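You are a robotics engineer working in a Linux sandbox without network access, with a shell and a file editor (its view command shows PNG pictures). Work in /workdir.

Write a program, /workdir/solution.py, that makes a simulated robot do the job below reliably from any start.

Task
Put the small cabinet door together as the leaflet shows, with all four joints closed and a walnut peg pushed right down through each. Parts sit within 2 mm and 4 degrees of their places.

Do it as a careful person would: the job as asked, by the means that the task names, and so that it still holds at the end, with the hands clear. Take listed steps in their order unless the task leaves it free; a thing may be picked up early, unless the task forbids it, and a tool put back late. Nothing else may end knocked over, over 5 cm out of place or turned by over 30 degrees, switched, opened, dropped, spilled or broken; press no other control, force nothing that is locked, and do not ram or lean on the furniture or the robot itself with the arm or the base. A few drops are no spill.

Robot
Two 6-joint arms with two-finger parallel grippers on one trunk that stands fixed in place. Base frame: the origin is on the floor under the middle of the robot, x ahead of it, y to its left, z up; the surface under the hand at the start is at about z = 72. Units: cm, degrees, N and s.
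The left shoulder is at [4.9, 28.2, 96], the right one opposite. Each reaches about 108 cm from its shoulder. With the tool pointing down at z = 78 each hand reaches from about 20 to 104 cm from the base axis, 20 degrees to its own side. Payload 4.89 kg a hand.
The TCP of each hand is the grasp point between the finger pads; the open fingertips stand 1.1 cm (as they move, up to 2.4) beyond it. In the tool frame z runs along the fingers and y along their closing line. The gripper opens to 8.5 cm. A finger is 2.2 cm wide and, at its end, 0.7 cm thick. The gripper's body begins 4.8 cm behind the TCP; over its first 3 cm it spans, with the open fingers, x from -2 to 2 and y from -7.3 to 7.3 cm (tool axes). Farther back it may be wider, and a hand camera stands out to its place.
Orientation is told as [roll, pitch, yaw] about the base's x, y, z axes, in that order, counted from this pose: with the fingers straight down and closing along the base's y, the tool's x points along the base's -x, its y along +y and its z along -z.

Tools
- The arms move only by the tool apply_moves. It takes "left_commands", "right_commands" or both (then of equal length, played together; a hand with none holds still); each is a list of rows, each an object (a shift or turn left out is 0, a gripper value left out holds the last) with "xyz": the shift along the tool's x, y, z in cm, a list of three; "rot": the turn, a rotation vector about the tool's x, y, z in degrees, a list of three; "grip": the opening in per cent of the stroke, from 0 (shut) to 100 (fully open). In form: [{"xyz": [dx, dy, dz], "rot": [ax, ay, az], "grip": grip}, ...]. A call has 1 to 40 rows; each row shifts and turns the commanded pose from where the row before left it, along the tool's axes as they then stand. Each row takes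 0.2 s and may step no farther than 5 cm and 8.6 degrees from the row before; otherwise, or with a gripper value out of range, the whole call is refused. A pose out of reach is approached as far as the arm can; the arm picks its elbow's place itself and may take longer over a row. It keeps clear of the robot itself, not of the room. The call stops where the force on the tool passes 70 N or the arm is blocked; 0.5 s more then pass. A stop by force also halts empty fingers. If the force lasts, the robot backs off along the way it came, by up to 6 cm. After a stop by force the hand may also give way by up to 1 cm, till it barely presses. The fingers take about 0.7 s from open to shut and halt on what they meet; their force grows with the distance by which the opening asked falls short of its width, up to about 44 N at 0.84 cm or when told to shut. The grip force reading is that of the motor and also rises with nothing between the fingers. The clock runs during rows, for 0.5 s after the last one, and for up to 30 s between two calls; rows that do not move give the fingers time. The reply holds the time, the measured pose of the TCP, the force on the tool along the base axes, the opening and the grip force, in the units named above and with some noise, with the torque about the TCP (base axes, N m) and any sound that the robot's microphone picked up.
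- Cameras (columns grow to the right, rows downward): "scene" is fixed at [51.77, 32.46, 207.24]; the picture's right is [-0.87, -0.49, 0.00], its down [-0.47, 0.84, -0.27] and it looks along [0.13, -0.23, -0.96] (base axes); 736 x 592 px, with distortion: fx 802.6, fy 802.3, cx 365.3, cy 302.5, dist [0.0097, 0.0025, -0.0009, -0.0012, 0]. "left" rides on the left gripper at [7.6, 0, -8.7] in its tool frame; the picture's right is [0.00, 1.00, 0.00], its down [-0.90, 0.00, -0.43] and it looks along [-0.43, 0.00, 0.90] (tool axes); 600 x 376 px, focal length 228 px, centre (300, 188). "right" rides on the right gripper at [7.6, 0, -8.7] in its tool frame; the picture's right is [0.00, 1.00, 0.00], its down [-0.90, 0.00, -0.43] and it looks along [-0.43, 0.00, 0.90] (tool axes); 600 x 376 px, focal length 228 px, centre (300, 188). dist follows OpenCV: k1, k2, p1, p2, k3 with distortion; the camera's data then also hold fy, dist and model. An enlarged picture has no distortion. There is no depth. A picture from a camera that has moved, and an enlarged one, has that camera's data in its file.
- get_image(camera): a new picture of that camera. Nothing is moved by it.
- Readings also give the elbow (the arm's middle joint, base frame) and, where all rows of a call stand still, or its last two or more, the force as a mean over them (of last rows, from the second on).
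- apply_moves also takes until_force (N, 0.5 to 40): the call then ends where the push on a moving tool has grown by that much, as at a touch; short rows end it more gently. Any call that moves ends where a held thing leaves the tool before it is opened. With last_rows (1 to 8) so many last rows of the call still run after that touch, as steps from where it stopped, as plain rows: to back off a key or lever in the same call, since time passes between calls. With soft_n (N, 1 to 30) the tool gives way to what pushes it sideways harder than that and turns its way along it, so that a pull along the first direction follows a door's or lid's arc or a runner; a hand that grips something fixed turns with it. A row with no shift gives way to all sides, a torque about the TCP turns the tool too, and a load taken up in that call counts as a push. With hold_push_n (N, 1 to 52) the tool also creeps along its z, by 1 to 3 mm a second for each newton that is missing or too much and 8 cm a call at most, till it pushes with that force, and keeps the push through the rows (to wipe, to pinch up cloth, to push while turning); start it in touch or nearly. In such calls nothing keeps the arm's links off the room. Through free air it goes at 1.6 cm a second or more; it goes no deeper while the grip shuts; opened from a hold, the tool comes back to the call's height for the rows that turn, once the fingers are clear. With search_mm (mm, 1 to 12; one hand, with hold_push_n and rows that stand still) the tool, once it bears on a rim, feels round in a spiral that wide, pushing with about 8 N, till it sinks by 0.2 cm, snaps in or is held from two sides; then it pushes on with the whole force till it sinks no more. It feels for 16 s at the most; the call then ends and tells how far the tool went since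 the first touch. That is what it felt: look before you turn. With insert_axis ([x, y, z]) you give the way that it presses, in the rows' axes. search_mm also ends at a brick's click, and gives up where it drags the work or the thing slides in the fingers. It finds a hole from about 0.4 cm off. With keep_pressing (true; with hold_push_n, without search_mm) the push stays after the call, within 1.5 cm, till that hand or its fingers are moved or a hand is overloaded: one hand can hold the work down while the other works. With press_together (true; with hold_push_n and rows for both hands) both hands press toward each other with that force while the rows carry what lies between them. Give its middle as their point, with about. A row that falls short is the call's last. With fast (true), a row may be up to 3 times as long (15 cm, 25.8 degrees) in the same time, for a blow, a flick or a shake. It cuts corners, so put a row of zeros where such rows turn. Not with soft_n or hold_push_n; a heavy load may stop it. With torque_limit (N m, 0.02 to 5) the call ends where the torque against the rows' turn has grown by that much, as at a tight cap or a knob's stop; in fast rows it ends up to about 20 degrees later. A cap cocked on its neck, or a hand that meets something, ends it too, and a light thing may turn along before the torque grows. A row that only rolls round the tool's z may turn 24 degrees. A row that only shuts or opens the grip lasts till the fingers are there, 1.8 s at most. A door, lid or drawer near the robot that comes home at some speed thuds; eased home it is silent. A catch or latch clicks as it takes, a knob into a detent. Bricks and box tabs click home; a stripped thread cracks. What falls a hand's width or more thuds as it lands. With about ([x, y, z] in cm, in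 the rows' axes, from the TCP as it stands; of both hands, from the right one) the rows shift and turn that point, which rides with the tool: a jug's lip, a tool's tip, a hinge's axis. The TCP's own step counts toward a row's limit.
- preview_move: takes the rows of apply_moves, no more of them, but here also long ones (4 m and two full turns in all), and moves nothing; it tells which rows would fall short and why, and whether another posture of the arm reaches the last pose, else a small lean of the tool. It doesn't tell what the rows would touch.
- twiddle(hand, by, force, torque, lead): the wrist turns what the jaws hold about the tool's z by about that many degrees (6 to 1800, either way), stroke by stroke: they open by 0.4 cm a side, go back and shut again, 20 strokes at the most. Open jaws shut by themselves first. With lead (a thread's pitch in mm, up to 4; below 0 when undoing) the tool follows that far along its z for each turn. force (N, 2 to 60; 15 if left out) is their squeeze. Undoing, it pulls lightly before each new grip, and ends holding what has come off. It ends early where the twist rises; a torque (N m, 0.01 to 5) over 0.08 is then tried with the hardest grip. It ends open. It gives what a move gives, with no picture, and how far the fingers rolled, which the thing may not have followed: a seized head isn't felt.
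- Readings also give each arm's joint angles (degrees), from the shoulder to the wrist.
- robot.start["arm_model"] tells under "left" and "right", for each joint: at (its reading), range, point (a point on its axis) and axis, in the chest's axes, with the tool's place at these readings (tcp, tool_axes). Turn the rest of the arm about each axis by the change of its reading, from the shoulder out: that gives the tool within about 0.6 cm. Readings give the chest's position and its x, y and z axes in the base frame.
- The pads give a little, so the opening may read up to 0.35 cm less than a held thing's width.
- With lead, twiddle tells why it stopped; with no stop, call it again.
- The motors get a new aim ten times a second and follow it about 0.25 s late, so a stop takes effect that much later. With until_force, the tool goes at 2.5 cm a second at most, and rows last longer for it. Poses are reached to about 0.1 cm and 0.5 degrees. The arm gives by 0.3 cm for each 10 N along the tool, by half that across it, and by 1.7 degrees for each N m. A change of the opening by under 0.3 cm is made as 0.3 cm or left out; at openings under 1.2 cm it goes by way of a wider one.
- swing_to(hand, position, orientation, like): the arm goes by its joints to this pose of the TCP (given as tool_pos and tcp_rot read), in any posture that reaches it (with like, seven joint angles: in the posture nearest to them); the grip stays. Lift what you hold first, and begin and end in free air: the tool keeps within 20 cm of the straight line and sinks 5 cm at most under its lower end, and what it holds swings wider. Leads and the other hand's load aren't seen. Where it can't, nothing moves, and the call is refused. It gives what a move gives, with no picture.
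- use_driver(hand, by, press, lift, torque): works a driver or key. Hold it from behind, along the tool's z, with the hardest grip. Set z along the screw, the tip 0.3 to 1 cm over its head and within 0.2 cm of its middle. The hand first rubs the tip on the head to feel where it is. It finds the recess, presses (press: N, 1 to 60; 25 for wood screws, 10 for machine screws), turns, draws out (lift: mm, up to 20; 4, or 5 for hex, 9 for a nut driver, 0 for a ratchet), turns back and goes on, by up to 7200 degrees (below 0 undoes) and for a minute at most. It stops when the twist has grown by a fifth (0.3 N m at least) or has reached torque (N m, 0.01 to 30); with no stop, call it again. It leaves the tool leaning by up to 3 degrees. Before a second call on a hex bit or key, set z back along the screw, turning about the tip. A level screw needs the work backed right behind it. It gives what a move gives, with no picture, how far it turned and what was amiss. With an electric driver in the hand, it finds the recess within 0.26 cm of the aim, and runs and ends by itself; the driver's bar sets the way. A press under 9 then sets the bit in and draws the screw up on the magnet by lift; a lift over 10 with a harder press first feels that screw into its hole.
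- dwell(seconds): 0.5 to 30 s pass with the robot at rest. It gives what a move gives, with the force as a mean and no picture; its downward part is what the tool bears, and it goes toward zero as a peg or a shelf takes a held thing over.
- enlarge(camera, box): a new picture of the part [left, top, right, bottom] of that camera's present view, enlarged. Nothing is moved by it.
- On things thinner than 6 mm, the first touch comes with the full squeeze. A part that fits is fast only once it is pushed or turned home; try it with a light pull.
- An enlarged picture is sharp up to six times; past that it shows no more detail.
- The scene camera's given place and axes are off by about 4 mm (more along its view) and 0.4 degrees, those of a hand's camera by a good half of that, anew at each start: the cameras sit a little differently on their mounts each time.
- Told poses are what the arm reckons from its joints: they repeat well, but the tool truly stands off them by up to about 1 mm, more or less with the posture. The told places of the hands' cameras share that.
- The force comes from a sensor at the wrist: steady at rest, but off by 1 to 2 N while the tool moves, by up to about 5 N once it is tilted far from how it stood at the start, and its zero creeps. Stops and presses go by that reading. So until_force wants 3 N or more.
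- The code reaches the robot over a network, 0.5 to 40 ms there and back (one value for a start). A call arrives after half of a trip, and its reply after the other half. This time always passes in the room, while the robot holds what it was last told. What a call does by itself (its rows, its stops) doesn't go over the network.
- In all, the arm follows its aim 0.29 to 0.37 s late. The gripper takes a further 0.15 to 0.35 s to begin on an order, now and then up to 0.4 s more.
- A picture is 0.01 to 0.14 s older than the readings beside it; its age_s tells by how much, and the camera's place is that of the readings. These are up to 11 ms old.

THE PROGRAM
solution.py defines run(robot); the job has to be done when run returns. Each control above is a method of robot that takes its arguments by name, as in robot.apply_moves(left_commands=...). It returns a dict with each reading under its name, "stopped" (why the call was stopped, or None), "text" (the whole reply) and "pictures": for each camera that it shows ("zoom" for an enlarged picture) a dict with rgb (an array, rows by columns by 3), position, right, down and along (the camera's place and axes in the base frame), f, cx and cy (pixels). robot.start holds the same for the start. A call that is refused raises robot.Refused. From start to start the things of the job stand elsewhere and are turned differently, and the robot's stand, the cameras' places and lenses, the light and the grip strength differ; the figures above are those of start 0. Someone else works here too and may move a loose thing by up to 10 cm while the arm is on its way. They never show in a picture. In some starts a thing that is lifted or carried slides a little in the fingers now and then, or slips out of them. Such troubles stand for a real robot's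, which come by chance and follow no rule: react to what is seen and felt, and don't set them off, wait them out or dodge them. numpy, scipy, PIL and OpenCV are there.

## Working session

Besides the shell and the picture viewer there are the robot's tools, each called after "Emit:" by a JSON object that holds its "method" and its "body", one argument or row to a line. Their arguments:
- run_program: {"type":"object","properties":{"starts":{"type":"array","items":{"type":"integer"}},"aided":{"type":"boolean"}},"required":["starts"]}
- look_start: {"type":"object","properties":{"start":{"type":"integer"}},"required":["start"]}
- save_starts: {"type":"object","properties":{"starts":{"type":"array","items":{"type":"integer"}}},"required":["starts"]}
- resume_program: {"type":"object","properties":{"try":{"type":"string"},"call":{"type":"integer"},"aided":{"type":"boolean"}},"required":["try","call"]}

Start 0 reads:
time: 0.0
left_tool_pos: [50.15, 25.03, 103.39]
left_tcp_rot: [0.0, 0.0, 0.0]
left_ft_force: [0.0, 0.0, 0.0]
left_wrist_torque: [0.0, 0.0, 0.0]
left_opening: 8.52
left_gripper_force: 0.0
left_joint angles: [4.6, -3.1, 0.0, 109.2, 106.1, 90.0, 4.6]
left_elbow: [3.6, 41.49, 138.4]
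right_tool_pos: [68.16, -26.88, 106.39]
right_tcp_rot: [-0.1, 0.0, 0.0]
right_ft_force: [0.0, 0.0, 0.0]
right_wrist_torque: [0.0, 0.0, 0.0]
right_opening: 8.52
right_gripper_force: 0.1
right_joint angles: [1.6, 18.9, 0.0, 79.4, 98.2, 90.1, 1.6]
right_elbow: [19.7, -40.9, 136.21]
chest position: [-0.01, -0.01, 96.0]
chest axes: [[1.0, 0.0002, 0.0], [-0.0002, 1.0, 0.0], [0.0, 0.0, 1.0]]
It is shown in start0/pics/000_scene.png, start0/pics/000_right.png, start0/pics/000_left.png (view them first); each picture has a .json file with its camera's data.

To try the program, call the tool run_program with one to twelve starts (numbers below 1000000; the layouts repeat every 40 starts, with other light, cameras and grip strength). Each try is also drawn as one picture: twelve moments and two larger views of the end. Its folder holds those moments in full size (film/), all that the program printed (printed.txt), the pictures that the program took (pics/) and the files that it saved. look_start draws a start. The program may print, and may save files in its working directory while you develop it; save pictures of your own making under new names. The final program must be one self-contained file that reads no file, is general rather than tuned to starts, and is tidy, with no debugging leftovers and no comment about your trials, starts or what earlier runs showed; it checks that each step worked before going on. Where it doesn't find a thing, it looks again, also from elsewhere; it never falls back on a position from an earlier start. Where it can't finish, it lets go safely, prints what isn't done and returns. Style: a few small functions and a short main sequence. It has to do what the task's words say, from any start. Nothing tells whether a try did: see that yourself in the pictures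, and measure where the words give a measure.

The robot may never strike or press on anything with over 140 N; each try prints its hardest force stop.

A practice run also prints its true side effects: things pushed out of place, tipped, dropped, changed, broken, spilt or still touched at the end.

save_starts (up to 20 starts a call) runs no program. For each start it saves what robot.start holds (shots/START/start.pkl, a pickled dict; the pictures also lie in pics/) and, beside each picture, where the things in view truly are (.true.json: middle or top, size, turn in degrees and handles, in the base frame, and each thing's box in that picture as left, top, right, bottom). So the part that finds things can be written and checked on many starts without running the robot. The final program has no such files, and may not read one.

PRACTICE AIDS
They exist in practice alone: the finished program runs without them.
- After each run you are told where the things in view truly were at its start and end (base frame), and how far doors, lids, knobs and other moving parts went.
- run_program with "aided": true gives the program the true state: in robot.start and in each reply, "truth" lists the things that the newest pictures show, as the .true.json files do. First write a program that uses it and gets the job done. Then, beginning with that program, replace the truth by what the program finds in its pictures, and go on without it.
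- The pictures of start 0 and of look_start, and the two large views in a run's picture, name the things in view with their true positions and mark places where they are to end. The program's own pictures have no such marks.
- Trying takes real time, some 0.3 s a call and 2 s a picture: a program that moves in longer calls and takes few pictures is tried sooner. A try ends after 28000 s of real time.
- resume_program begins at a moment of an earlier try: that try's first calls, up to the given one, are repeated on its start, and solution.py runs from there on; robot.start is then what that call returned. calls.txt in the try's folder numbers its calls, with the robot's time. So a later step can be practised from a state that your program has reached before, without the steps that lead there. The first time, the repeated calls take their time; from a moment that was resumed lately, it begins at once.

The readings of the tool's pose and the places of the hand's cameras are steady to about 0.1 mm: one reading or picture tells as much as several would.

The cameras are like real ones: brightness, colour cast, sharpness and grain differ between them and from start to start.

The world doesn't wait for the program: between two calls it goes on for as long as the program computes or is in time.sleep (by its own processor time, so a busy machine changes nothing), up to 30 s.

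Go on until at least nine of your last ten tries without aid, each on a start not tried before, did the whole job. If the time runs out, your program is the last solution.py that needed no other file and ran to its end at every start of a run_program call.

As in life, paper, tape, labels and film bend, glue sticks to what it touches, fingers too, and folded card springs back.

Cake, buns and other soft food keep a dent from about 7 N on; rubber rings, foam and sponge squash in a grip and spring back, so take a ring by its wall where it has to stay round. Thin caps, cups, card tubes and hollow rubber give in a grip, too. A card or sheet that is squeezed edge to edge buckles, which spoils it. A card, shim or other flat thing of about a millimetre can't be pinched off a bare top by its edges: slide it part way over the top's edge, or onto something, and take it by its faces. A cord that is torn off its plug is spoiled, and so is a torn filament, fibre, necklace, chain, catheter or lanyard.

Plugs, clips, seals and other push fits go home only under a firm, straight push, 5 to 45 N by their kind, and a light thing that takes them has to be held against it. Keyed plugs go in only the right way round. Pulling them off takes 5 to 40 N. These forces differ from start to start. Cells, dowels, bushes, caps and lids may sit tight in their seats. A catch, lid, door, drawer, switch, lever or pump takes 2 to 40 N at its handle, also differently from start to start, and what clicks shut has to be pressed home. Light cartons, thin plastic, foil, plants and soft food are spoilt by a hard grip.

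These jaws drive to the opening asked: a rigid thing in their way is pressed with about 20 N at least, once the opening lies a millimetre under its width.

```bash
cd /workdir; ls -laR . | head -50; cat start0/pics/*.json; nproc; free -g; python3 -c "import cv2, numpy, scipy; print(cv2.__version__, numpy.__version__, scipy.__version__)"
```

```text
.:
total 16
drwxr-xr-x  4 agent agent 4096 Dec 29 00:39 .
drwxr-xr-x 22 root  root  4096 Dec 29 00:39 ..
drwxr-xr-x  2 agent agent 4096 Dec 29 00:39 pics
drwxr-xr-x  3 agent agent 4096 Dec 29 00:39 start0

./pics:
total 8
drwxr-xr-x 2 agent agent 4096 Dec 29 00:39 .
drwxr-xr-x 4 agent agent 4096 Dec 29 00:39 ..

./start0:
total 12
drwxr-xr-x 3 agent agent 4096 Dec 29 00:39 .
drwxr-xr-x 4 agent agent 4096 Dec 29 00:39 ..
drwxr-xr-x 2 agent agent 4096 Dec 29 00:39 pics

./start0/pics:
total 1316
drwxr-xr-x 2 agent agent   4096 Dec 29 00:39 .
drwxr-xr-x 3 agent agent   4096 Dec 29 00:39 ..
-rw-r--r-- 1 agent agent    194 Jan  1  1970 000_left.json
-rw-r--r-- 1 agent agent 385489 Jan  1  1970 000_left.png
-rw-r--r-- 1 agent agent    194 Jan  1  1970 000_right.json
-rw-r--r-- 1 agent agent 359721 Jan  1  1970 000_right.png
-rw-r--r-- 1 agent agent    274 Jan  1  1970 000_scene.json
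-rw-r--r-- 1 agent agent 576340 Jan  1  1970 000_scene.png
{"position": [42.58, 25.14, 112.16], "right": [-0.0002, 1.0, 0.0009], "down": [0.9026, -0.0002, 0.4305], "along": [0.4305, 0.0009, -0.9026], "f": 228.3, "cx": 300.0, "cy": 188.0, "age_s": 0.043}{"position": [60.51, -26.85, 115.0], "right": [0.0004, 1.0, -0.0009], "down": [0.9028, -0.0001, 0.4301], "along": [0.4301, -0.001, -0.9028], "f": 228.3, "cx": 300.0, "cy": 188.0, "age_s": 0.056}{"position": [51.77, 32.46, 207.24], "right": [-0.8711, -0.491, 0.0], "down": [-0.4732, 0.8396, -0.2669], "along": [0.131, -0.2325, -0.9637], "f": 802.6, "cx": 365.3, "cy": 302.5, "fy": 802.3, "dist": [0.0097, 0.0025, -0.0009, -0.0012, 0], "model": "radial", "age_s": 0.038}2
               total        used        free      shared  buff/cache   available
Mem:               3           0           3           0           0           3
Swap:              0           0           0
4.12.0 2.3.5 1.16.1
```

View /workdir/start0/pics/000_scene.png

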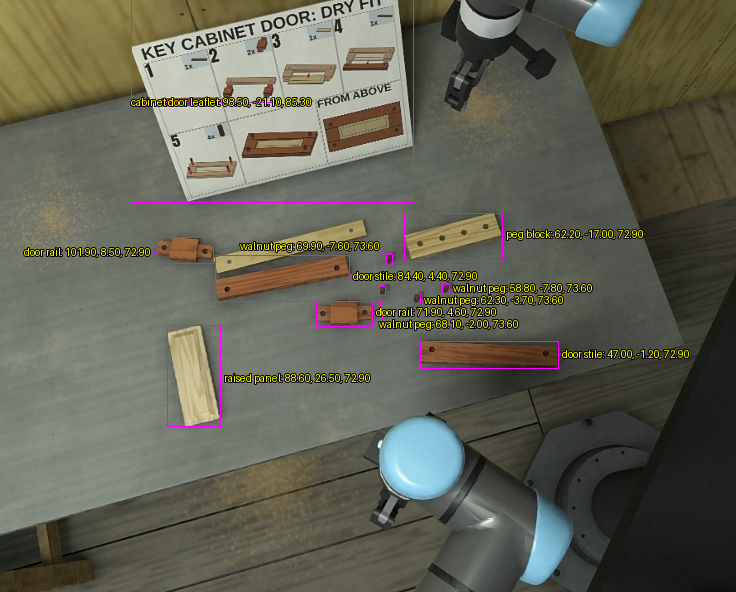

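View /workdir/start0/pics/000_right.png

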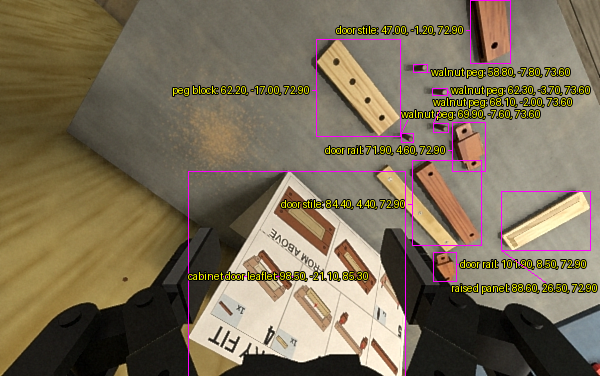

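View /workdir/start0/pics/000_left.png

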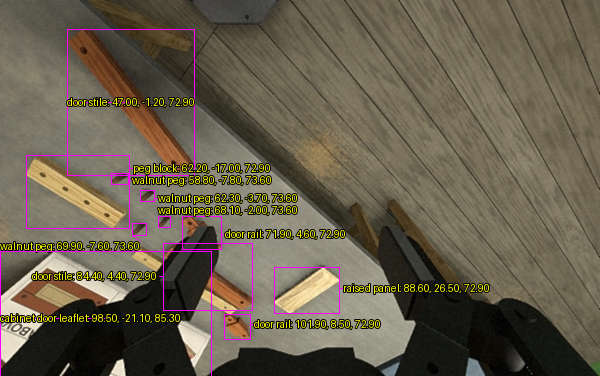

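Emit:
{"method": "save_starts", "body": {
  "starts": [0,1,2,3,4,5,6,7,8,9,10,11,12,13,14,15,16,17,18,19]
}}

```text
shots/0: start.pkl, pics/000_scene.true.json, pics/000_right.true.json, pics/000_left.true.json
shots/1: start.pkl, pics/000_scene.true.json, pics/000_right.true.json, pics/000_left.true.json
shots/2: start.pkl, pics/000_scene.true.json, pics/000_right.true.json, pics/000_left.true.json
shots/3: start.pkl, pics/000_scene.true.json, pics/000_right.true.json, pics/000_left.true.json
shots/4: start.pkl, pics/000_scene.true.json, pics/000_right.true.json, pics/000_left.true.json
shots/5: start.pkl, pics/000_scene.true.json, pics/000_right.true.json, pics/000_left.true.json
shots/6: start.pkl, pics/000_scene.true.json, pics/000_right.true.json, pics/000_left.true.json
shots/7: start.pkl, pics/000_scene.true.json, pics/000_right.true.json, pics/000_left.true.json
shots/8: start.pkl, pics/000_scene.true.json, pics/000_right.true.json, pics/000_left.true.json
shots/9: start.pkl, pics/000_scene.true.json, pics/000_right.true.json, pics/000_left.true.json
shots/10: start.pkl, pics/000_scene.true.json, pics/000_right.true.json, pics/000_left.true.json
shots/11: start.pkl, pics/000_scene.true.json, pics/000_right.true.json, pics/000_left.true.json
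shots/12: start.pkl, pics/000_scene.true.json, pics/000_right.true.json, pics/000_left.true.json
shots/13: start.pkl, pics/000_scene.true.json, pics/000_right.true.json, pics/000_left.true.json
shots/14: start.pkl, pics/000_scene.true.json, pics/000_right.true.json, pics/000_left.true.json
shots/15: start.pkl, pics/000_scene.true.json, pics/000_right.true.json, pics/000_left.true.json
shots/16: start.pkl, pics/000_scene.true.json, pics/000_right.true.json, pics/000_left.true.json
shots/17: start.pkl, pics/000_scene.true.json, pics/000_right.true.json, pics/000_left.true.json
shots/18: start.pkl, pics/000_scene.true.json, pics/000_right.true.json, pics/000_left.true.json
shots/19: start.pkl, pics/000_scene.true.json, pics/000_right.true.json, pics/000_left.true.json
```

Emit:
{"method": "look_start", "body": {
  "start": 1
}}

```text
time: 0.0
left_tool_pos: [69.67, 39.71, 103.89]
left_tcp_rot: [-0.1, 0.0, -0.1]
left_ft_force: [0.0, 0.0, 0.0]
left_wrist_torque: [0.0, 0.0, 0.0]
left_opening: 8.53
left_gripper_force: 0.1
left_joint angles: [-10.1, 19.1, 0.0, 82.8, 101.9, 89.9, -10.2]
left_elbow: [19.79, 43.82, 136.21]
right_tool_pos: [66.72, -32.02, 101.6]
right_tcp_rot: [0.0, 0.0, 0.0]
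right_ft_force: [0.0, 0.0, 0.0]
right_wrist_torque: [0.0, 0.0, 0.0]
right_opening: 8.53
right_gripper_force: 0.0
right_joint angles: [-3.2, 17.0, 0.0, 89.1, 106.1, 90.0, -3.2]
right_elbow: [18.4, -42.01, 136.71]
chest position: [-0.0, -0.0, 96.01]
chest axes: [[1.0, -0.0002, 0.0], [0.0002, 1.0, 0.0], [0.0, 0.0, 1.0]]
pictures: runs/002_start1/pics/000_scene.png, runs/002_start1/pics/000_right.png, runs/002_start1/pics/000_left.png
```

```bash
cd /workdir; cat shots/0/pics/000_scene.true.json; echo; python3 -c "
import pickle
d=pickle.load(open('shots/0/start.pkl','rb'))
for k,v in d.items():
    if k=='pictures':
        for c,p in v.items(): print(c,{a:(b.shape if hasattr(b,'shape') else b) for a,b in p.items()})
    else: print(k,repr(v))
"; ls shots/0/pics
```

```text
{"time_s": 0.0, "things": [{"name": "door stile", "centre": [84.4, 4.4, 72.9], "size": [23.0, 3.4, 1.8], "yaw": -139.0, "tilt": 0, "foot_top_z": [72.0, 73.8], "box": [215, 255, 349, 301]}, {"name": "door rail", "centre": [101.9, 8.5, 72.9], "size": [3.8, 9.6, 1.8], "yaw": -65.0, "tilt": 0, "foot_top_z": [72.0, 73.8], "box": [157, 237, 213, 263]}, {"name": "door rail", "centre": [71.9, 4.6, 72.9], "size": [3.8, 9.6, 1.8], "yaw": 121.0, "tilt": 0, "foot_top_z": [72.0, 73.8], "box": [316, 301, 372, 326]}, {"name": "raised panel", "centre": [88.6, 26.5, 72.9], "size": [16.5, 5.8, 1.8], "yaw": -46.0, "tilt": 0, "foot_top_z": [72.0, 73.8], "box": [167, 325, 220, 426]}, {"name": "door stile", "centre": [47.0, -1.2, 72.9], "size": [23.0, 3.4, 1.8], "yaw": 28.0, "tilt": 0, "foot_top_z": [72.0, 73.8], "box": [420, 341, 558, 368]}, {"name": "walnut peg", "centre": [69.9, -7.6, 73.6], "size": [1.0, 1.0, 3.2], "yaw": -68.0, "tilt": 0, "foot_top_z": [72.0, 75.2], "box": [386, 254, 392, 265]}, {"name": "walnut peg",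 "centre": [68.1, -2.0, 73.6], "size": [1.0, 1.0, 3.2], "yaw": -141.0, "tilt": 0, "foot_top_z": [72.0, 75.2], "box": [379, 286, 385, 295]}, {"name": "walnut peg", "centre": [58.8, -7.8, 73.6], "size": [1.0, 1.0, 3.2], "yaw": 1.0, "tilt": 0, "foot_top_z": [72.0, 75.2], "box": [442, 284, 449, 293]}, {"name": "walnut peg", "centre": [62.3, -3.7, 73.6], "size": [1.0, 1.0, 3.2], "yaw": -121.0, "tilt": 0, "foot_top_z": [72.0, 75.2], "box": [413, 293, 420, 303]}, {"name": "peg block", "centre": [62.2, -17.0, 72.9], "size": [16.5, 4.5, 1.8], "yaw": -135.0, "tilt": 0, "foot_top_z": [72.0, 73.8], "box": [404, 213, 502, 261]}, {"name": "cabinet door leaflet", "centre": [98.5, -21.1, 85.3], "size": [42.0, 19.3, 26.5], "yaw": -135.0, "tilt": 0, "foot_top_z": [72.0, 98.5], "box": [131, -2, 413, 202]}]}
stopped None
text 'time: 0.0\nleft_tool_pos: [50.15, 25.03, 103.39]\nleft_tcp_rot: [0.0, 0.0, 0.0]\nleft_ft_force: [0.0, 0.0, 0.0]\nleft_wrist_torque: [0.0, 0.0, 0.0]\nleft_opening: 8.52\nleft_gripper_force: 0.0\nleft_joint angles: [4.6, -3.1, 0.0, 109.2, 106.1, 90.0, 4.6]\nleft_elbow: [3.6, 41.49, 138.4]\nright_tool_pos: [68.16, -26.88, 106.39]\nright_tcp_rot: [-0.1, 0.0, 0.0]\nright_ft_force: [0.0, 0.0, 0.0]\nright_wrist_torque: [0.0, 0.0, 0.0]\nright_opening: 8.52\nright_gripper_force: 0.1\nright_joint angles: [1.6, 18.9, 0.0, 79.4, 98.2, 90.1, 1.6]\nright_elbow: [19.7, -40.9, 136.21]\nchest position: [-0.01, -0.01, 96.0]\nchest axes: [[1.0, 0.0002, 0.0], [-0.0002, 1.0, 0.0], [0.0, 0.0, 1.0]]'
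time 0.0
left_tool_pos [50.15, 25.03, 103.39]
left_tcp_rot [0.0, 0.0, 0.0]
left_ft_force [0.0, 0.0, 0.0]
left_wrist_torque [0.0, 0.0, 0.0]
left_opening 8.52
left_gripper_force 0.0
left_joint angles [4.6, -3.1, 0.0, 109.2, 106.1, 90.0, 4.6]
left_elbow [3.6, 41.49, 138.4]
right_tool_pos [68.16, -26.88, 106.39]
right_tcp_rot [-0.1, 0.0, 0.0]
right_ft_force [0.0, 0.0, 0.0]
right_wrist_torque [0.0, 0.0, 0.0]
right_opening 8.52
right_gripper_force 0.1
right_joint angles [1.6, 18.9, 0.0, 79.4, 98.2, 90.1, 1.6]
right_elbow [19.7, -40.9, 136.21]
chest position [-0.01, -0.01, 96.0]
chest axes [[1.0, 0.0002, 0.0], [-0.0002, 1.0, 0.0], [0.0, 0.0, 1.0]]
scene {'position': (3,), 'right': (3,), 'down': (3,), 'along': (3,), 'f': 802.6, 'cx': 365.3, 'cy': 302.5, 'fy': 802.3, 'dist': (5,), 'model': 'radial', 'age_s': 0.038, 'rgb': (592, 736, 3)}
right {'position': (3,), 'right': (3,), 'down': (3,), 'along': (3,), 'f': 228.3, 'cx': 300.0, 'cy': 188.0, 'age_s': 0.056, 'rgb': (376, 600, 3)}
left {'position': (3,), 'right': (3,), 'down': (3,), 'along': (3,), 'f': 228.3, 'cx': 300.0, 'cy': 188.0, 'age_s': 0.043, 'rgb': (376, 600, 3)}
arm_model {'left': {'at': [4.59, -3.11, 0.0, 109.18, 106.07, 90.02, 4.59], 'range': [[-170.0, 170.0], [-95.0, 112.0], [0.0, 0.0], [2.0, 164.0], [-66.0, 273.0], [-170.0, 170.0], [-175.0, 175.0]], 'point': [[6.0, 42.0, 0.0], [4.9, 28.24, 0.0], [4.9, 28.24, 0.0], [3.64, 41.49, 42.44], [41.19, 38.47, 31.59], [40.18, 25.81, 31.59], [50.15, 25.02, 21.59]], 'axis': [[0.0, 0.0, -1.0], [0.08, 0.9968, 0.0], [0.0, 0.0, 0.0], [0.08, 0.9968, 0.0], [-0.08, -0.9968, 0.0], [0.9968, -0.08, 0.0001], [-0.0002, -0.0004, 1.0]], 'slides': [False, False, False, False, False, False, False], 'tcp': [50.15, 25.02, 7.39], 'tool_axes': [[-1.0, 0.0, -0.0002], [0.0, 1.0, 0.0004], [0.0002, 0.0004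, -1.0]]}, 'right': {'at': [1.59, 18.89, 0.0, 79.35, 98.23, 90.07, 1.62], 'range': [[-170.0, 170.0], [-95.0, 112.0], [0.0, 0.0], [2.0, 164.0], [-66.0, 273.0], [-170.0, 170.0], [-175.0, 175.0]], 'point': [[6.0, -42.0, 0.0], [5.62, -28.21, 0.0], [5.62, -28.21, 0.0], [19.73, -40.92, 40.21], [58.51, -39.84, 34.59], [58.16, -27.15, 34.59], [68.15, -26.88, 24.59]], 'axis': [[0.0, 0.0, 1.0], [-0.0278, 0.9996, 0.0], [0.0, 0.0, 0.0], [-0.0278, 0.9996, 0.0], [0.0278, -0.9996, 0.0], [-0.9996, -0.0278, 0.0003], [-0.0003, -0.0011, -1.0]], 'slides': [False, False, False, False, False, False, False], 'tcp': [68.15, -26.9, 10.38], 'tool_axes': [[-1.0, 0.0005, 0.0003], [0.0005, 1.0, -0.0011], [-0.0003, -0.0011, -1.0]]}}
000_left.json
000_left.png
000_left.true.json
000_right.json
000_right.png
000_right.true.json
000_scene.json
000_scene.png
000_scene.true.json
```

View /workdir/runs/002_start1/pics/000_scene.png

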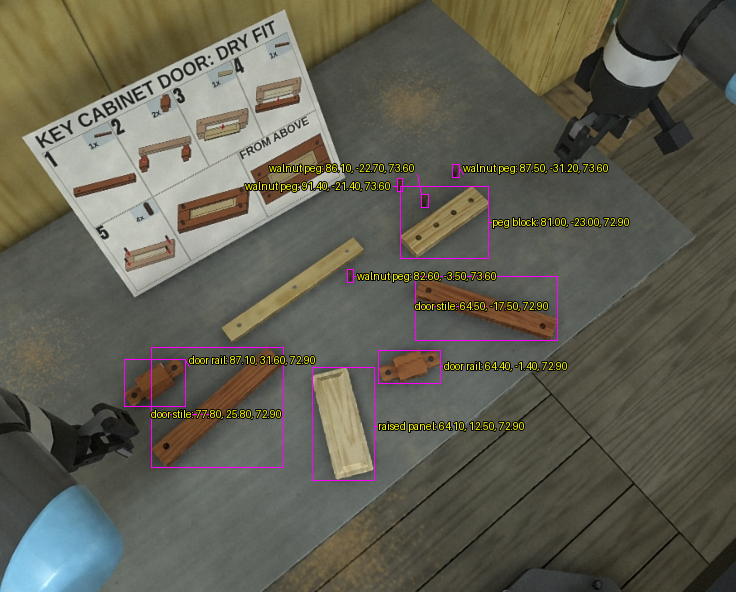

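```bash
cd /workdir; mkdir -p tmp; python3 -c "
import json,pickle,numpy as np,cv2
ims=[]
for s in range(20):
    d=pickle.load(open(f'shots/{s}/start.pkl','rb'))
    t=json.load(open(f'shots/{s}/pics/000_scene.true.json'))
    print(s,d['left_tool_pos'],d['right_tool_pos'],d['pictures']['scene']['position'],d['pictures']['scene']['f'])
    for o in t['things']: print('   ',o['name'],o['centre'],o['size'],o['yaw'],o['tilt'])
    ims.append(d['pictures']['scene']['rgb'][:,:,::-1])
for k in range(5):
    a=ims[4*k:4*k+4]
    cv2.imwrite(f'tmp/m{k}.png',np.vstack([np.hstack(a[:2]),np.hstack(a[2:])]))
" | head -130
```

```text
0 [50.15, 25.03, 103.39] [68.16, -26.88, 106.39] [ 51.77  32.46 207.24] 802.6
    door stile [84.4, 4.4, 72.9] [23.0, 3.4, 1.8] -139.0 0
    door rail [101.9, 8.5, 72.9] [3.8, 9.6, 1.8] -65.0 0
    door rail [71.9, 4.6, 72.9] [3.8, 9.6, 1.8] 121.0 0
    raised panel [88.6, 26.5, 72.9] [16.5, 5.8, 1.8] -46.0 0
    door stile [47.0, -1.2, 72.9] [23.0, 3.4, 1.8] 28.0 0
    walnut peg [69.9, -7.6, 73.6] [1.0, 1.0, 3.2] -68.0 0
    walnut peg [68.1, -2.0, 73.6] [1.0, 1.0, 3.2] -141.0 0
    walnut peg [58.8, -7.8, 73.6] [1.0, 1.0, 3.2] 1.0 0
    walnut peg [62.3, -3.7, 73.6] [1.0, 1.0, 3.2] -121.0 0
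    peg block [62.2, -17.0, 72.9] [16.5, 4.5, 1.8] -135.0 0
    cabinet door leaflet [98.5, -21.1, 85.3] [42.0, 19.3, 26.5] -135.0 0
1 [69.67, 39.71, 103.89] [66.72, -32.02, 101.6] [ 43.56  23.65 171.41] 648.2
    door stile [77.8, 25.8, 72.9] [23.0, 3.4, 1.8] 96.0 0
    door rail [64.4, -1.4, 72.9] [3.8, 9.6, 1.8] 160.0 0
    door rail [87.1, 31.6, 72.9] [3.8, 9.6, 1.8] 0.0 0
    raised panel [64.1, 12.5, 72.9] [16.5, 5.8, 1.8] -23.0 0
    door stile [64.5, -17.5, 72.9] [23.0, 3.4, 1.8] -147.0 0
    walnut peg [82.6, -3.5, 73.6] [1.0, 1.0, 3.2] 148.0 0
    walnut peg [91.4, -21.4, 73.6] [1.0, 1.0, 3.2] -113.0 0
    walnut peg [86.1, -22.7, 73.6] [1.0, 1.0, 3.2] -108.0 0
    walnut peg [87.5, -31.2, 73.6] [1.0, 1.0, 3.2] -48.0 0
    peg block [81.0, -23.0, 72.9] [16.5, 4.5, 1.8] -90.0 0
2 [62.52, 20.96, 105.23] [63.76, -36.75, 103.15] [ 47.73   2.22 182.88] 578.7
    door stile [62.2, 21.5, 72.9] [23.0, 3.4, 1.8] 141.0 0
    door rail [87.5, 38.3, 72.9] [3.8, 9.6, 1.8] -15.0 0
    door rail [87.2, 16.1, 72.9] [3.8, 9.6, 1.8] -8.0 0
    raised panel [69.8, -6.9, 72.9] [16.5, 5.8, 1.8] -121.0 0
    door stile [59.5, -29.6, 72.9] [23.0, 3.4, 1.8] -90.0 0
    walnut peg [89.2, -22.4, 73.6] [1.0, 1.0, 3.2] -128.0 0
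    walnut peg [64.0, -26.5, 73.6] [1.0, 1.0, 3.2] 91.0 0
    walnut peg [70.3, -30.8, 73.6] [1.0, 1.0, 3.2] -78.0 0
    walnut peg [81.1, -37.7, 73.6] [1.0, 1.0, 3.2] 116.0 0
    peg block [76.0, -28.0, 72.9] [16.5, 4.5, 1.8] -90.0 0
3 [59.03, 16.76, 99.61] [51.09, -30.55, 98.02] [ 66.21 -86.95 139.92] 631.6
    door stile [82.9, -0.3, 72.9] [23.0, 3.4, 1.8] -89.0 0
    door rail [70.9, 0.6, 72.9] [3.8, 9.6, 1.8] 98.0 0
    door rail [71.6, 15.2, 72.9] [3.8, 9.6, 1.8] -88.0 0
    raised panel [99.3, 28.8, 72.9] [16.5, 5.8, 1.8] 170.0 0
    door stile [68.2, -38.1, 72.9] [23.0, 3.4, 1.8] -70.0 0
    walnut peg [73.0, -19.1, 73.6] [1.0, 1.0, 3.2] 29.0 0
    walnut peg [88.2, -18.0, 73.6] [1.0, 1.0, 3.2] -50.0 0
    walnut peg [86.3, -23.6, 73.6] [1.0, 1.0, 3.2] 103.0 0
    walnut peg [89.1, -30.9, 73.6] [1.0, 1.0, 3.2] 28.0 0
    peg block [81.0, -28.0, 72.9] [16.5, 4.5, 1.8] -90.0 0
4 [62.31, 16.1, 105.17] [68.18, -35.58, 99.25] [ 44.5  -15.86 179.81] 536.2
    door stile [65.4, -6.3, 72.9] [23.0, 3.4, 1.8] 57.0 0
    door rail [61.2, 13.8, 72.9] [3.8, 9.6, 1.8] -99.0 0
    door rail [60.4, 24.9, 72.9] [3.8, 9.6, 1.8] 37.0 0
    raised panel [75.8, 27.1, 72.9] [16.5, 5.8, 1.8] -158.0 0
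    door stile [63.3, -35.5, 72.9] [23.0, 3.4, 1.8] -86.0 0
    walnut peg [83.1, -22.1, 73.6] [1.0, 1.0, 3.2] 26.0 0
    walnut peg [93.8, -29.5, 73.6] [1.0, 1.0, 3.2] -150.0 0
    walnut peg [68.8, -31.5, 73.6] [1.0, 1.0, 3.2] 167.0 0
    walnut peg [81.9, -25.9, 73.6] [1.0, 1.0, 3.2] 94.0 0
    peg block [76.0, -28.0, 72.9] [16.5, 4.5, 1.8] -90.0 0
5 [55.24, 9.44, 99.8] [51.33, -33.56, 103.89] [ 37.93 -14.64 211.98] 802.6
    door stile [88.7, -17.8, 72.9] [23.0, 3.4, 1.8] -101.0 0
    door rail [69.5, -4.2, 72.9] [3.8, 9.6, 1.8] -128.0 0
    door rail [62.9, 11.4, 72.9] [3.8, 9.6, 1.8] -71.0 0
    raised panel [67.9, 20.6, 72.9] [16.5, 5.8, 1.8] 176.0 0
    door stile [64.5, -23.7, 72.9] [23.0, 3.4, 1.8] 102.0 0
    walnut peg [77.3, -15.3, 73.6] [1.0, 1.0, 3.2] 58.0 0
    walnut peg [74.2, -25.9, 74.4] [1.0, 1.0, 3.2] -98.0 0
    walnut peg [80.3, -33.7, 73.6] [1.0, 1.0, 3.2] -20.0 0
    walnut peg [73.7, -40.4, 73.6] [1.0, 1.0, 3.2] 152.0 0
    peg block [73.9, -27.9, 72.9] [16.5, 4.5, 1.8] -98.0 0
6 [59.18, 23.15, 102.87] [68.14, -33.28, 102.73] [ 51.46  -0.71 173.71] 642.7
    door stile [70.2, 5.9, 72.9] [23.0, 3.4, 1.8] -170.0 0
    door rail [86.4, 8.1, 72.9] [3.8, 9.6, 1.8] 2.0 0
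    door rail [75.5, 33.0, 72.9] [3.8, 9.6, 1.8] -167.0 0
    raised panel [95.7, 29.9, 72.9] [16.5, 5.8, 1.8] -47.0 0
    door stile [70.7, -18.6, 72.9] [23.0, 3.4, 1.8] -95.0 0
    walnut peg [86.6, -13.7, 73.6] [1.0, 1.0, 3.2] -69.0 0
    walnut peg [77.6, -24.9, 73.6] [1.0, 1.0, 3.2] 164.0 0
    walnut peg [96.5, -15.4, 73.6] [1.0, 1.0, 3.2] 2.0 0
    walnut peg [94.6, -29.9, 73.6] [1.0, 1.0, 3.2] -179.0 0
    peg block [86.0, -28.0, 72.9] [16.5, 4.5, 1.8] -90.0 0
7 [53.03, 18.19, 101.52] [56.07, -27.93, 101.64] [ 55.93  28.21 178.89] 640.0
    door stile [69.7, 6.7, 72.9] [23.0, 3.4, 1.8] -41.0 0
    door rail [61.5, 24.6, 72.9] [3.8, 9.6, 1.8] 88.0 0
    door rail [61.4, 33.8, 72.9] [3.8, 9.6, 1.8] 57.0 0
    raised panel [74.4, 30.5, 72.9] [16.5, 5.8, 1.8] 79.0 0
    door stile [67.1, -24.5, 72.9] [23.0, 3.4, 1.8] -109.0 0
    walnut peg [91.3, -9.1, 73.6] [1.0, 1.0, 3.2] -22.0 0
    walnut peg [86.9, -17.2, 73.6] [1.0, 1.0, 3.2] -110.0 0
    walnut peg [94.5, -15.0, 73.6] [1.0, 1.0, 3.2] 34.0 0
    walnut peg [88.9, -30.9, 73.6] [1.0, 1.0, 3.2] -43.0 0
    peg block [81.0, -23.0, 72.9] [16.5, 4.5, 1.8] -90.0 0
8 [54.96, 24.99, 102.64] [61.28, -20.01, 106.56] [ 30.84  90.81 146.68] 645.3
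    door stile [76.5, 18.8, 72.9] [23.0, 3.4, 1.8] -89.0 0
    door rail [60.7, 33.5, 72.9] [3.8, 9.6, 1.8] -104.0 0
    door rail [59.4, 18.9, 72.9] [3.8, 9.6, 1.8] 1.0 0
    raised panel [69.9, 55.5, 72.9] [16.5, 5.8, 1.8] -46.0 0
    door stile [68.9, 6.8, 72.9] [23.0, 3.4, 1.8] 87.0 0
    walnut peg [83.1, -5.2, 73.6] [1.0, 1.0, 3.2] 163.0 0
    walnut peg [88.3, 1.7, 73.6] [1.0, 1.0, 3.2] -91.0 0
    walnut peg [83.3, -8.9, 73.6] [1.0, 1.0, 3.2] -31.0 0
    walnut peg [86.7, -18.9, 73.6] [1.0, 1.0, 3.2] 123.0 0
    peg block [76.0, -8.0, 72.9] [16.5, 4.5, 1.8] -90.0 0
9 [59.76, 27.8, 100.98] [38.64, -62.09, 102.65] [ 40.86 -11.07 193.61] 802.6
    door stile [83.8, 18.0, 72.9] [23.0, 3.4, 1.8] -177.0 0
    door rail [98.0, 28.2, 72.9] [3.8, 9.6, 1.8] -5.0 0
    door rail [70.7, 38.0, 72.9] [3.8, 9.6, 1.8] 44.0 0
    raised panel [78.2, 5.0, 72.9] [16.5, 5.8, 1.8] -151.0 0
    door stile [76.7, -14.9, 72.9] [23.0, 3.4, 1.8] 8.0 0
    walnut peg [95.8, -28.3, 73.6] [1.0, 1.0, 3.2] -146.0 0
    walnut peg [80.3, -24.2, 73.6] [1.0, 1.0, 3.2] 126.0 0
    walnut peg [92.6, -29.4, 73.6] [1.0, 1.0, 3.2] 86.0 0
    walnut peg [72.1, -43.8, 73.6] [1.0, 1.0, 3.2] 54.0 0
10 [55.44, 22.52, 99.25] [62.05, -33.6, 100.53] [ 35.3   -7.49 174.65] 702.2
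    door stile [62.8, 15.5, 72.9] [23.0, 3.4, 1.8] 93.0 0
    door rail [78.4, 2.8, 72.9] [3.8, 9.6, 1.8] 152.0 0
    door rail [92.5, 1.8, 72.9] [3.8, 9.6, 1.8] -11.0 0
    raised panel [80.9, 29.4, 72.9] [16.5, 5.8, 1.8] 174.0 0
    door stile [69.4, -15.5, 72.9] [23.0, 3.4, 1.8] -148.0 0
    walnut peg [97.2, -26.7, 73.6] [1.0, 1.0, 3.2] -120.0 0
    walnut peg [78.5, -31.8, 74.4] [1.0, 1.0, 3.2] -77.0 0
    walnut peg [93.5, -27.3, 73.6] [1.0, 1.0, 3.2] 122.0 0
    walnut peg [95.5, -36.2, 73.6] [1.0, 1.0, 3.2] -86.0 0
    peg block [78.9, -33.7, 72.9] [16.5, 4.5, 1.8] -77.0 0
11 [60.0, 8.34, 102.74] [48.7, -36.17, 105.11] [ 40.1  -22.68 177.57] 629.8
    door stile [67.0, -0.3, 72.9] [23.0, 3.4, 1.8] 61.0 0
    door rail [78.8, -4.6, 72.9] [3.8, 9.6, 1.8] -10.0 0
    door rail [63.8, 21.5, 72.9] [3.8, 9.6, 1.8] -143.0 0
    raised panel [87.8, 25.1, 72.9] [16.5, 5.8, 1.8] 10.0 0
    door stile [69.7, -25.5, 72.9] [23.0, 3.4, 1.8] 58.0 0
    walnut peg [92.0, -17.0, 73.6] [1.0, 1.0, 3.2] 76.0 0
    walnut peg [92.3, -34.1, 73.6] [1.0, 1.0, 3.2] 8.0 0
    walnut peg [91.5, -30.3, 73.6] [1.0, 1.0, 3.2] 124.0 0Exception ignored on flushing sys.stdout:
BrokenPipeError: [Errno 32] Broken pipe
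```

View /workdir/tmp/m0.png

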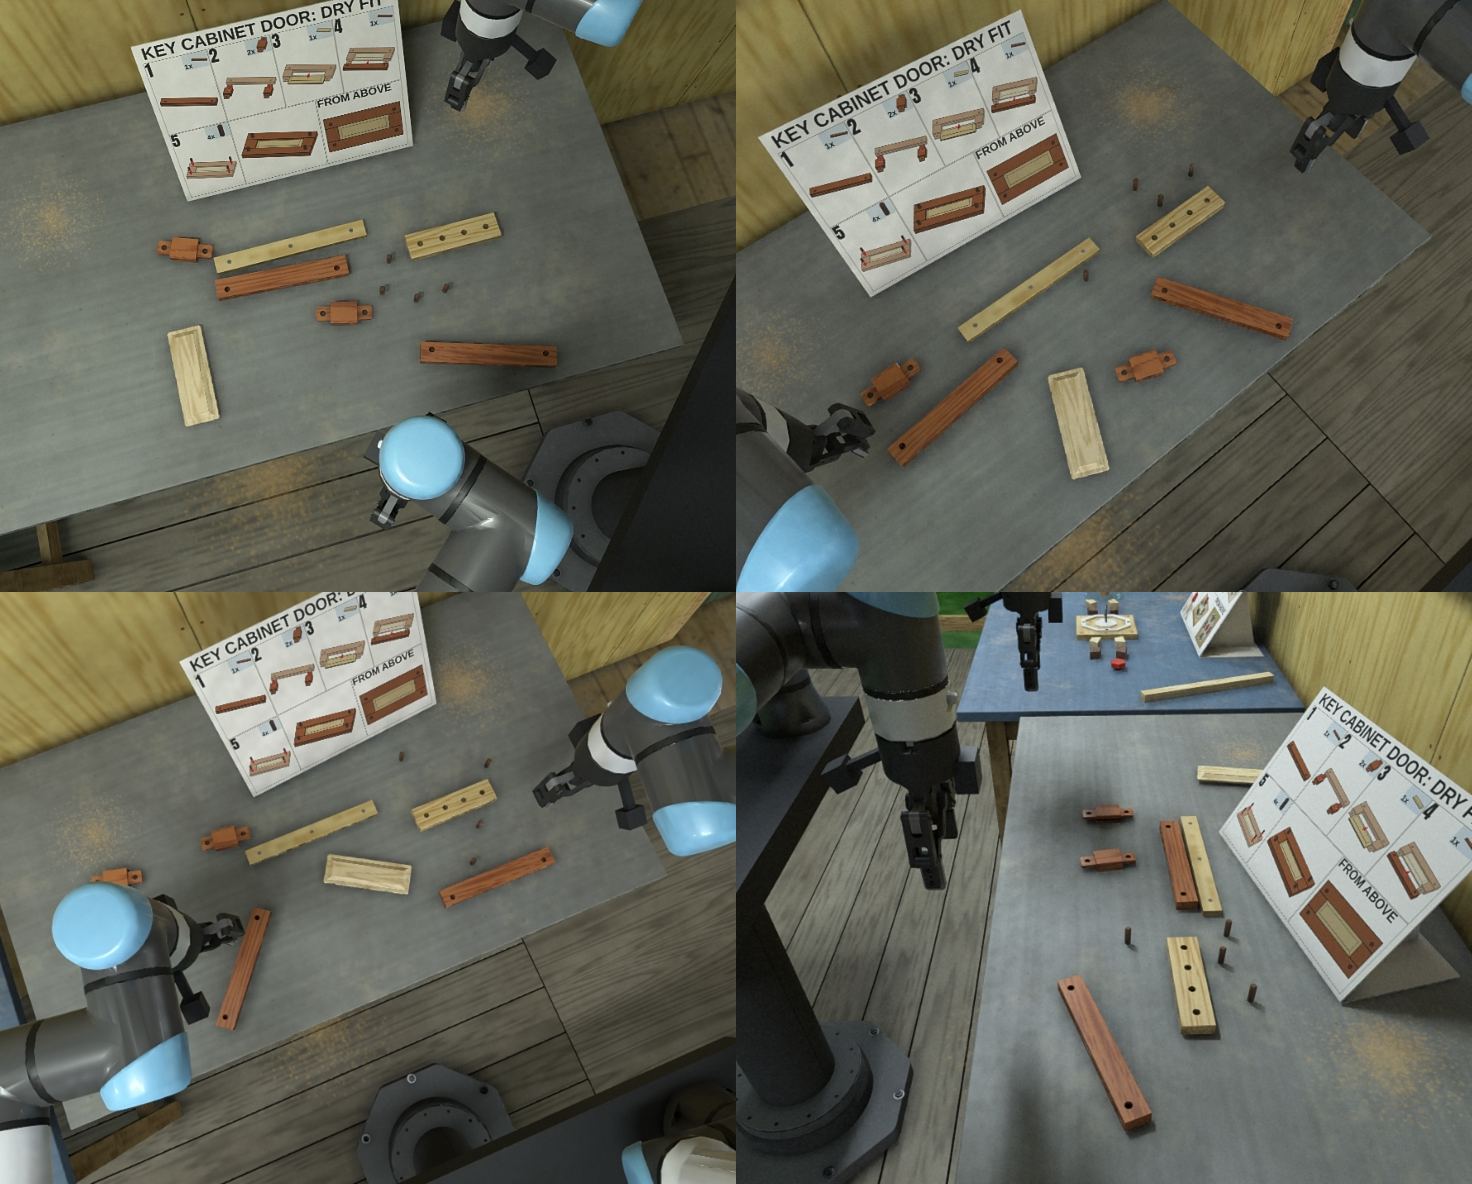

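Emit:
{"method": "save_starts", "body": {
  "starts": [20,21,22,23,24,25,26,27,28,29]
}}

```text
shots/20: start.pkl, pics/000_scene.true.json, pics/000_right.true.json, pics/000_left.true.json
shots/21: start.pkl, pics/000_scene.true.json, pics/000_right.true.json, pics/000_left.true.json
shots/22: start.pkl, pics/000_scene.true.json, pics/000_right.true.json, pics/000_left.true.json
shots/23: start.pkl, pics/000_scene.true.json, pics/000_right.true.json, pics/000_left.true.json
shots/24: start.pkl, pics/000_scene.true.json, pics/000_right.true.json, pics/000_left.true.json
shots/25: start.pkl, pics/000_scene.true.json, pics/000_right.true.json, pics/000_left.true.json
shots/26: start.pkl, pics/000_scene.true.json, pics/000_right.true.json, pics/000_left.true.json
shots/27: start.pkl, pics/000_scene.true.json, pics/000_right.true.json, pics/000_left.true.json
shots/28: start.pkl, pics/000_scene.true.json, pics/000_right.true.json, pics/000_left.true.json
shots/29: start.pkl, pics/000_scene.true.json, pics/000_right.true.json, pics/000_left.true.json
```

```bash
cd /workdir; cat > tmp/list.py <<'E'
import json,pickle,numpy as np,cv2,glob
ims=[]
for s in range(30):
    d=pickle.load(open(f'shots/{s}/start.pkl','rb'))
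    T={}
    for c in ['scene','left','right']:
        for o in json.load(open(f'shots/{s}/pics/000_{c}.true.json'))['things']:
            T[(o['name'],tuple(o['centre']))]=o
    sh={'door stile':'S','door rail':'R','raised panel':'P','walnut peg':'p','peg block':'B','cabinet door leaflet':'L'}
    print(s,' '.join(f"{sh.get(o['name'],o['name'])}({o['centre'][0]:.0f},{o['centre'][1]:.0f}"+(f",z{o['centre'][2]}" if o['centre'][2] not in(72.9,73.6,85.3) else '')+(f",{o['yaw']:.0f}" if o['name']!='walnut peg' else '')+(f",T{o['tilt']}" if o['tilt'] else '')+")" for o in T.values()))
    ims.append(cv2.resize(d['pictures']['scene']['rgb'][:,:,::-1],(490,394),interpolation=cv2.INTER_AREA))
for k in range(2):
    a=ims[4+12*k:4+12*k+12]
    cv2.imwrite(f'tmp/m{k}.png',np.vstack([np.hstack(a[i*4:i*4+4]) for i in range(3)]))
E
sleep 20; python3 tmp/list.py
```

```text
0 S(84,4,-139) R(102,8,-65) R(72,5,121) P(89,26,-46) S(47,-1,28) p(70,-8) p(68,-2) p(59,-8) p(62,-4) B(62,-17,-135) L(98,-21,-135)
1 S(78,26,96) R(64,-1,160) R(87,32,0) P(64,12,-23) S(64,-18,-147) p(83,-4) p(91,-21) p(86,-23) p(88,-31) B(81,-23,-90)
2 S(62,22,141) R(88,38,-15) R(87,16,-8) P(70,-7,-121) S(60,-30,-90) p(89,-22) p(64,-26) p(70,-31) p(81,-38) B(76,-28,-90)
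3 S(83,-0,-89) R(71,1,98) R(72,15,-88) P(99,29,170) S(68,-38,-70) p(73,-19) p(88,-18) p(86,-24) p(89,-31) B(81,-28,-90)
4 S(65,-6,57) R(61,14,-99) R(60,25,37) P(76,27,-158) S(63,-36,-86) p(83,-22) p(94,-30) p(69,-32) p(82,-26) B(76,-28,-90)
5 S(89,-18,-101) R(70,-4,-128) R(63,11,-71) P(68,21,176) S(64,-24,102) p(77,-15) p(74,-26,z74.4) p(80,-34) p(74,-40) B(74,-28,-98)
6 S(70,6,-170) R(86,8,2) R(76,33,-167) P(96,30,-47) S(71,-19,-95) p(87,-14) p(78,-25) p(96,-15) p(95,-30) B(86,-28,-90)
7 S(70,7,-41) R(62,25,88) R(61,34,57) P(74,30,79) S(67,-24,-109) p(91,-9) p(87,-17) p(94,-15) p(89,-31) B(81,-23,-90)
8 S(76,19,-89) R(61,34,-104) R(59,19,1) P(70,56,-46) S(69,7,87) p(83,-5) p(88,2) p(83,-9) p(87,-19) B(76,-8,-90)
9 S(84,18,-177) R(98,28,-5) R(71,38,44) P(78,5,-151) S(77,-15,8) p(96,-28) p(80,-24) p(93,-29) p(72,-44)
10 S(63,16,93) R(78,3,152) R(92,2,-11) P(81,29,174) S(69,-16,-148) p(97,-27) p(78,-32,z74.4) p(94,-27) p(96,-36) B(79,-34,-77)
11 S(67,-0,61) R(79,-5,-10) R(64,22,-143) P(88,25,10) S(70,-26,58) p(92,-17) p(92,-34) p(92,-30) p(93,-46)
12 S(64,18,-174) R(84,36,85) R(79,29,-134) P(102,23,-49) S(44,-8,66) p(78,13) p(84,-6) p(75,-6) p(70,-14) B(62,-10,-135)
13 S(78,2,-90) R(69,7,-27) R(64,35,-23) P(80,21,170) S(65,-24,108) p(88,-15) p(89,-24) p(81,-35) p(70,-40) B(76,-28,-90)
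14 S(67,21,20) R(91,18,-10) R(88,43,166) P(73,42,-37) S(69,3,-21) p(82,-7) p(70,-24) p(86,-29) p(65,-32) B(81,-23,-90)
15 S(61,11,87) R(77,19,-38) R(92,28,42) P(74,-0,86) S(65,-18,-79) p(81,-6) p(71,-16) p(86,-21) p(89,-31) B(81,-23,-90)
16 S(86,19,-73) R(66,10,165) R(60,31,22) P(62,50,159) S(62,-20,-92) p(74,0) p(70,-7) p(57,-8) p(77,-30) B(76,-18,-90)
17 S(79,20,50) R(91,16,-123) R(71,25,155) P(110,37,25) S(53,2,65) p(81,4) p(85,4) p(77,-1) p(75,-24) B(69,-10,-135)
18 S(66,22,-1) R(93,29,38) R(83,15,-152) P(104,48,-51) S(59,9,128) p(77,10) p(59,-4) p(77,-13) p(76,-22) B(62,-10,-135)
19 S(76,12,80) R(63,14,128) R(66,32,10) P(83,43,79) S(64,-11,-96) p(77,-12) p(59,-16) p(68,-29) p(59,-19) B(76,-23,-90) L(98,10,-83)
20 S(60,23,85) R(72,42,177) R(82,26,-117) P(70,6,85) S(60,-23,-108) p(87,-10) p(88,-20) p(70,-12) p(89,-36) B(76,-23,-90)
21 S(64,9,-91) R(62,-11,-133) R(78,30,61) P(86,19,-14) S(71,-17,-94) p(86,-19) p(79,-13) p(79,-29,z74.4) p(61,-26) B(79,-27,-96)
22 S(78,7,-56) R(89,31,-129) R(87,20,-111) P(110,20,55) S(55,-8,16) p(70,-2) p(78,-22) p(70,-24) p(75,-26) B(69,-17,-135)
23 S(73,-2,-5) R(68,28,65) R(83,21,-92) P(83,37,-46) S(70,-22,116) p(86,-11) p(91,-25) p(84,-26,z74.4) p(97,-35) B(84,-24,-101)
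24 S(79,27,-6) R(60,22,-111) R(66,39,142) P(78,48,74) S(67,-9,97) p(76,2) p(85,-12) p(70,-29) p(73,-34) B(81,-23,-90)
25 S(80,-1,-91) R(70,20,75) R(67,37,171) P(88,26,94) S(68,-7,-109) p(89,-20) p(81,-16) p(67,-22) p(89,-36) B(81,-28,-90)
26 S(82,24,33) R(64,16,39) R(66,47,51) P(86,53,132) S(70,-5,137) p(96,-10) p(91,-20) p(106,-17) p(92,-16) B(86,-18,-90)
27 S(96,12,93) R(72,8,-15) R(78,25,-9) P(68,43,107) S(69,-6,25) p(74,-18) p(85,-12) p(89,-25) p(87,-29) B(81,-23,-90)
28 S(72,3,-135) R(88,31,65) R(66,27,122) P(87,19,-175) S(65,-21,111) p(87,-22) p(91,-26) p(99,-37) p(90,-43) B(81,-33,-90)
29 S(76,-6,87) R(62,13,132) R(71,39,-40) P(76,24,-178) S(66,-10,84) p(72,-21) p(78,-24) p(80,-39) p(70,-33) B(84,-32,-95)
```

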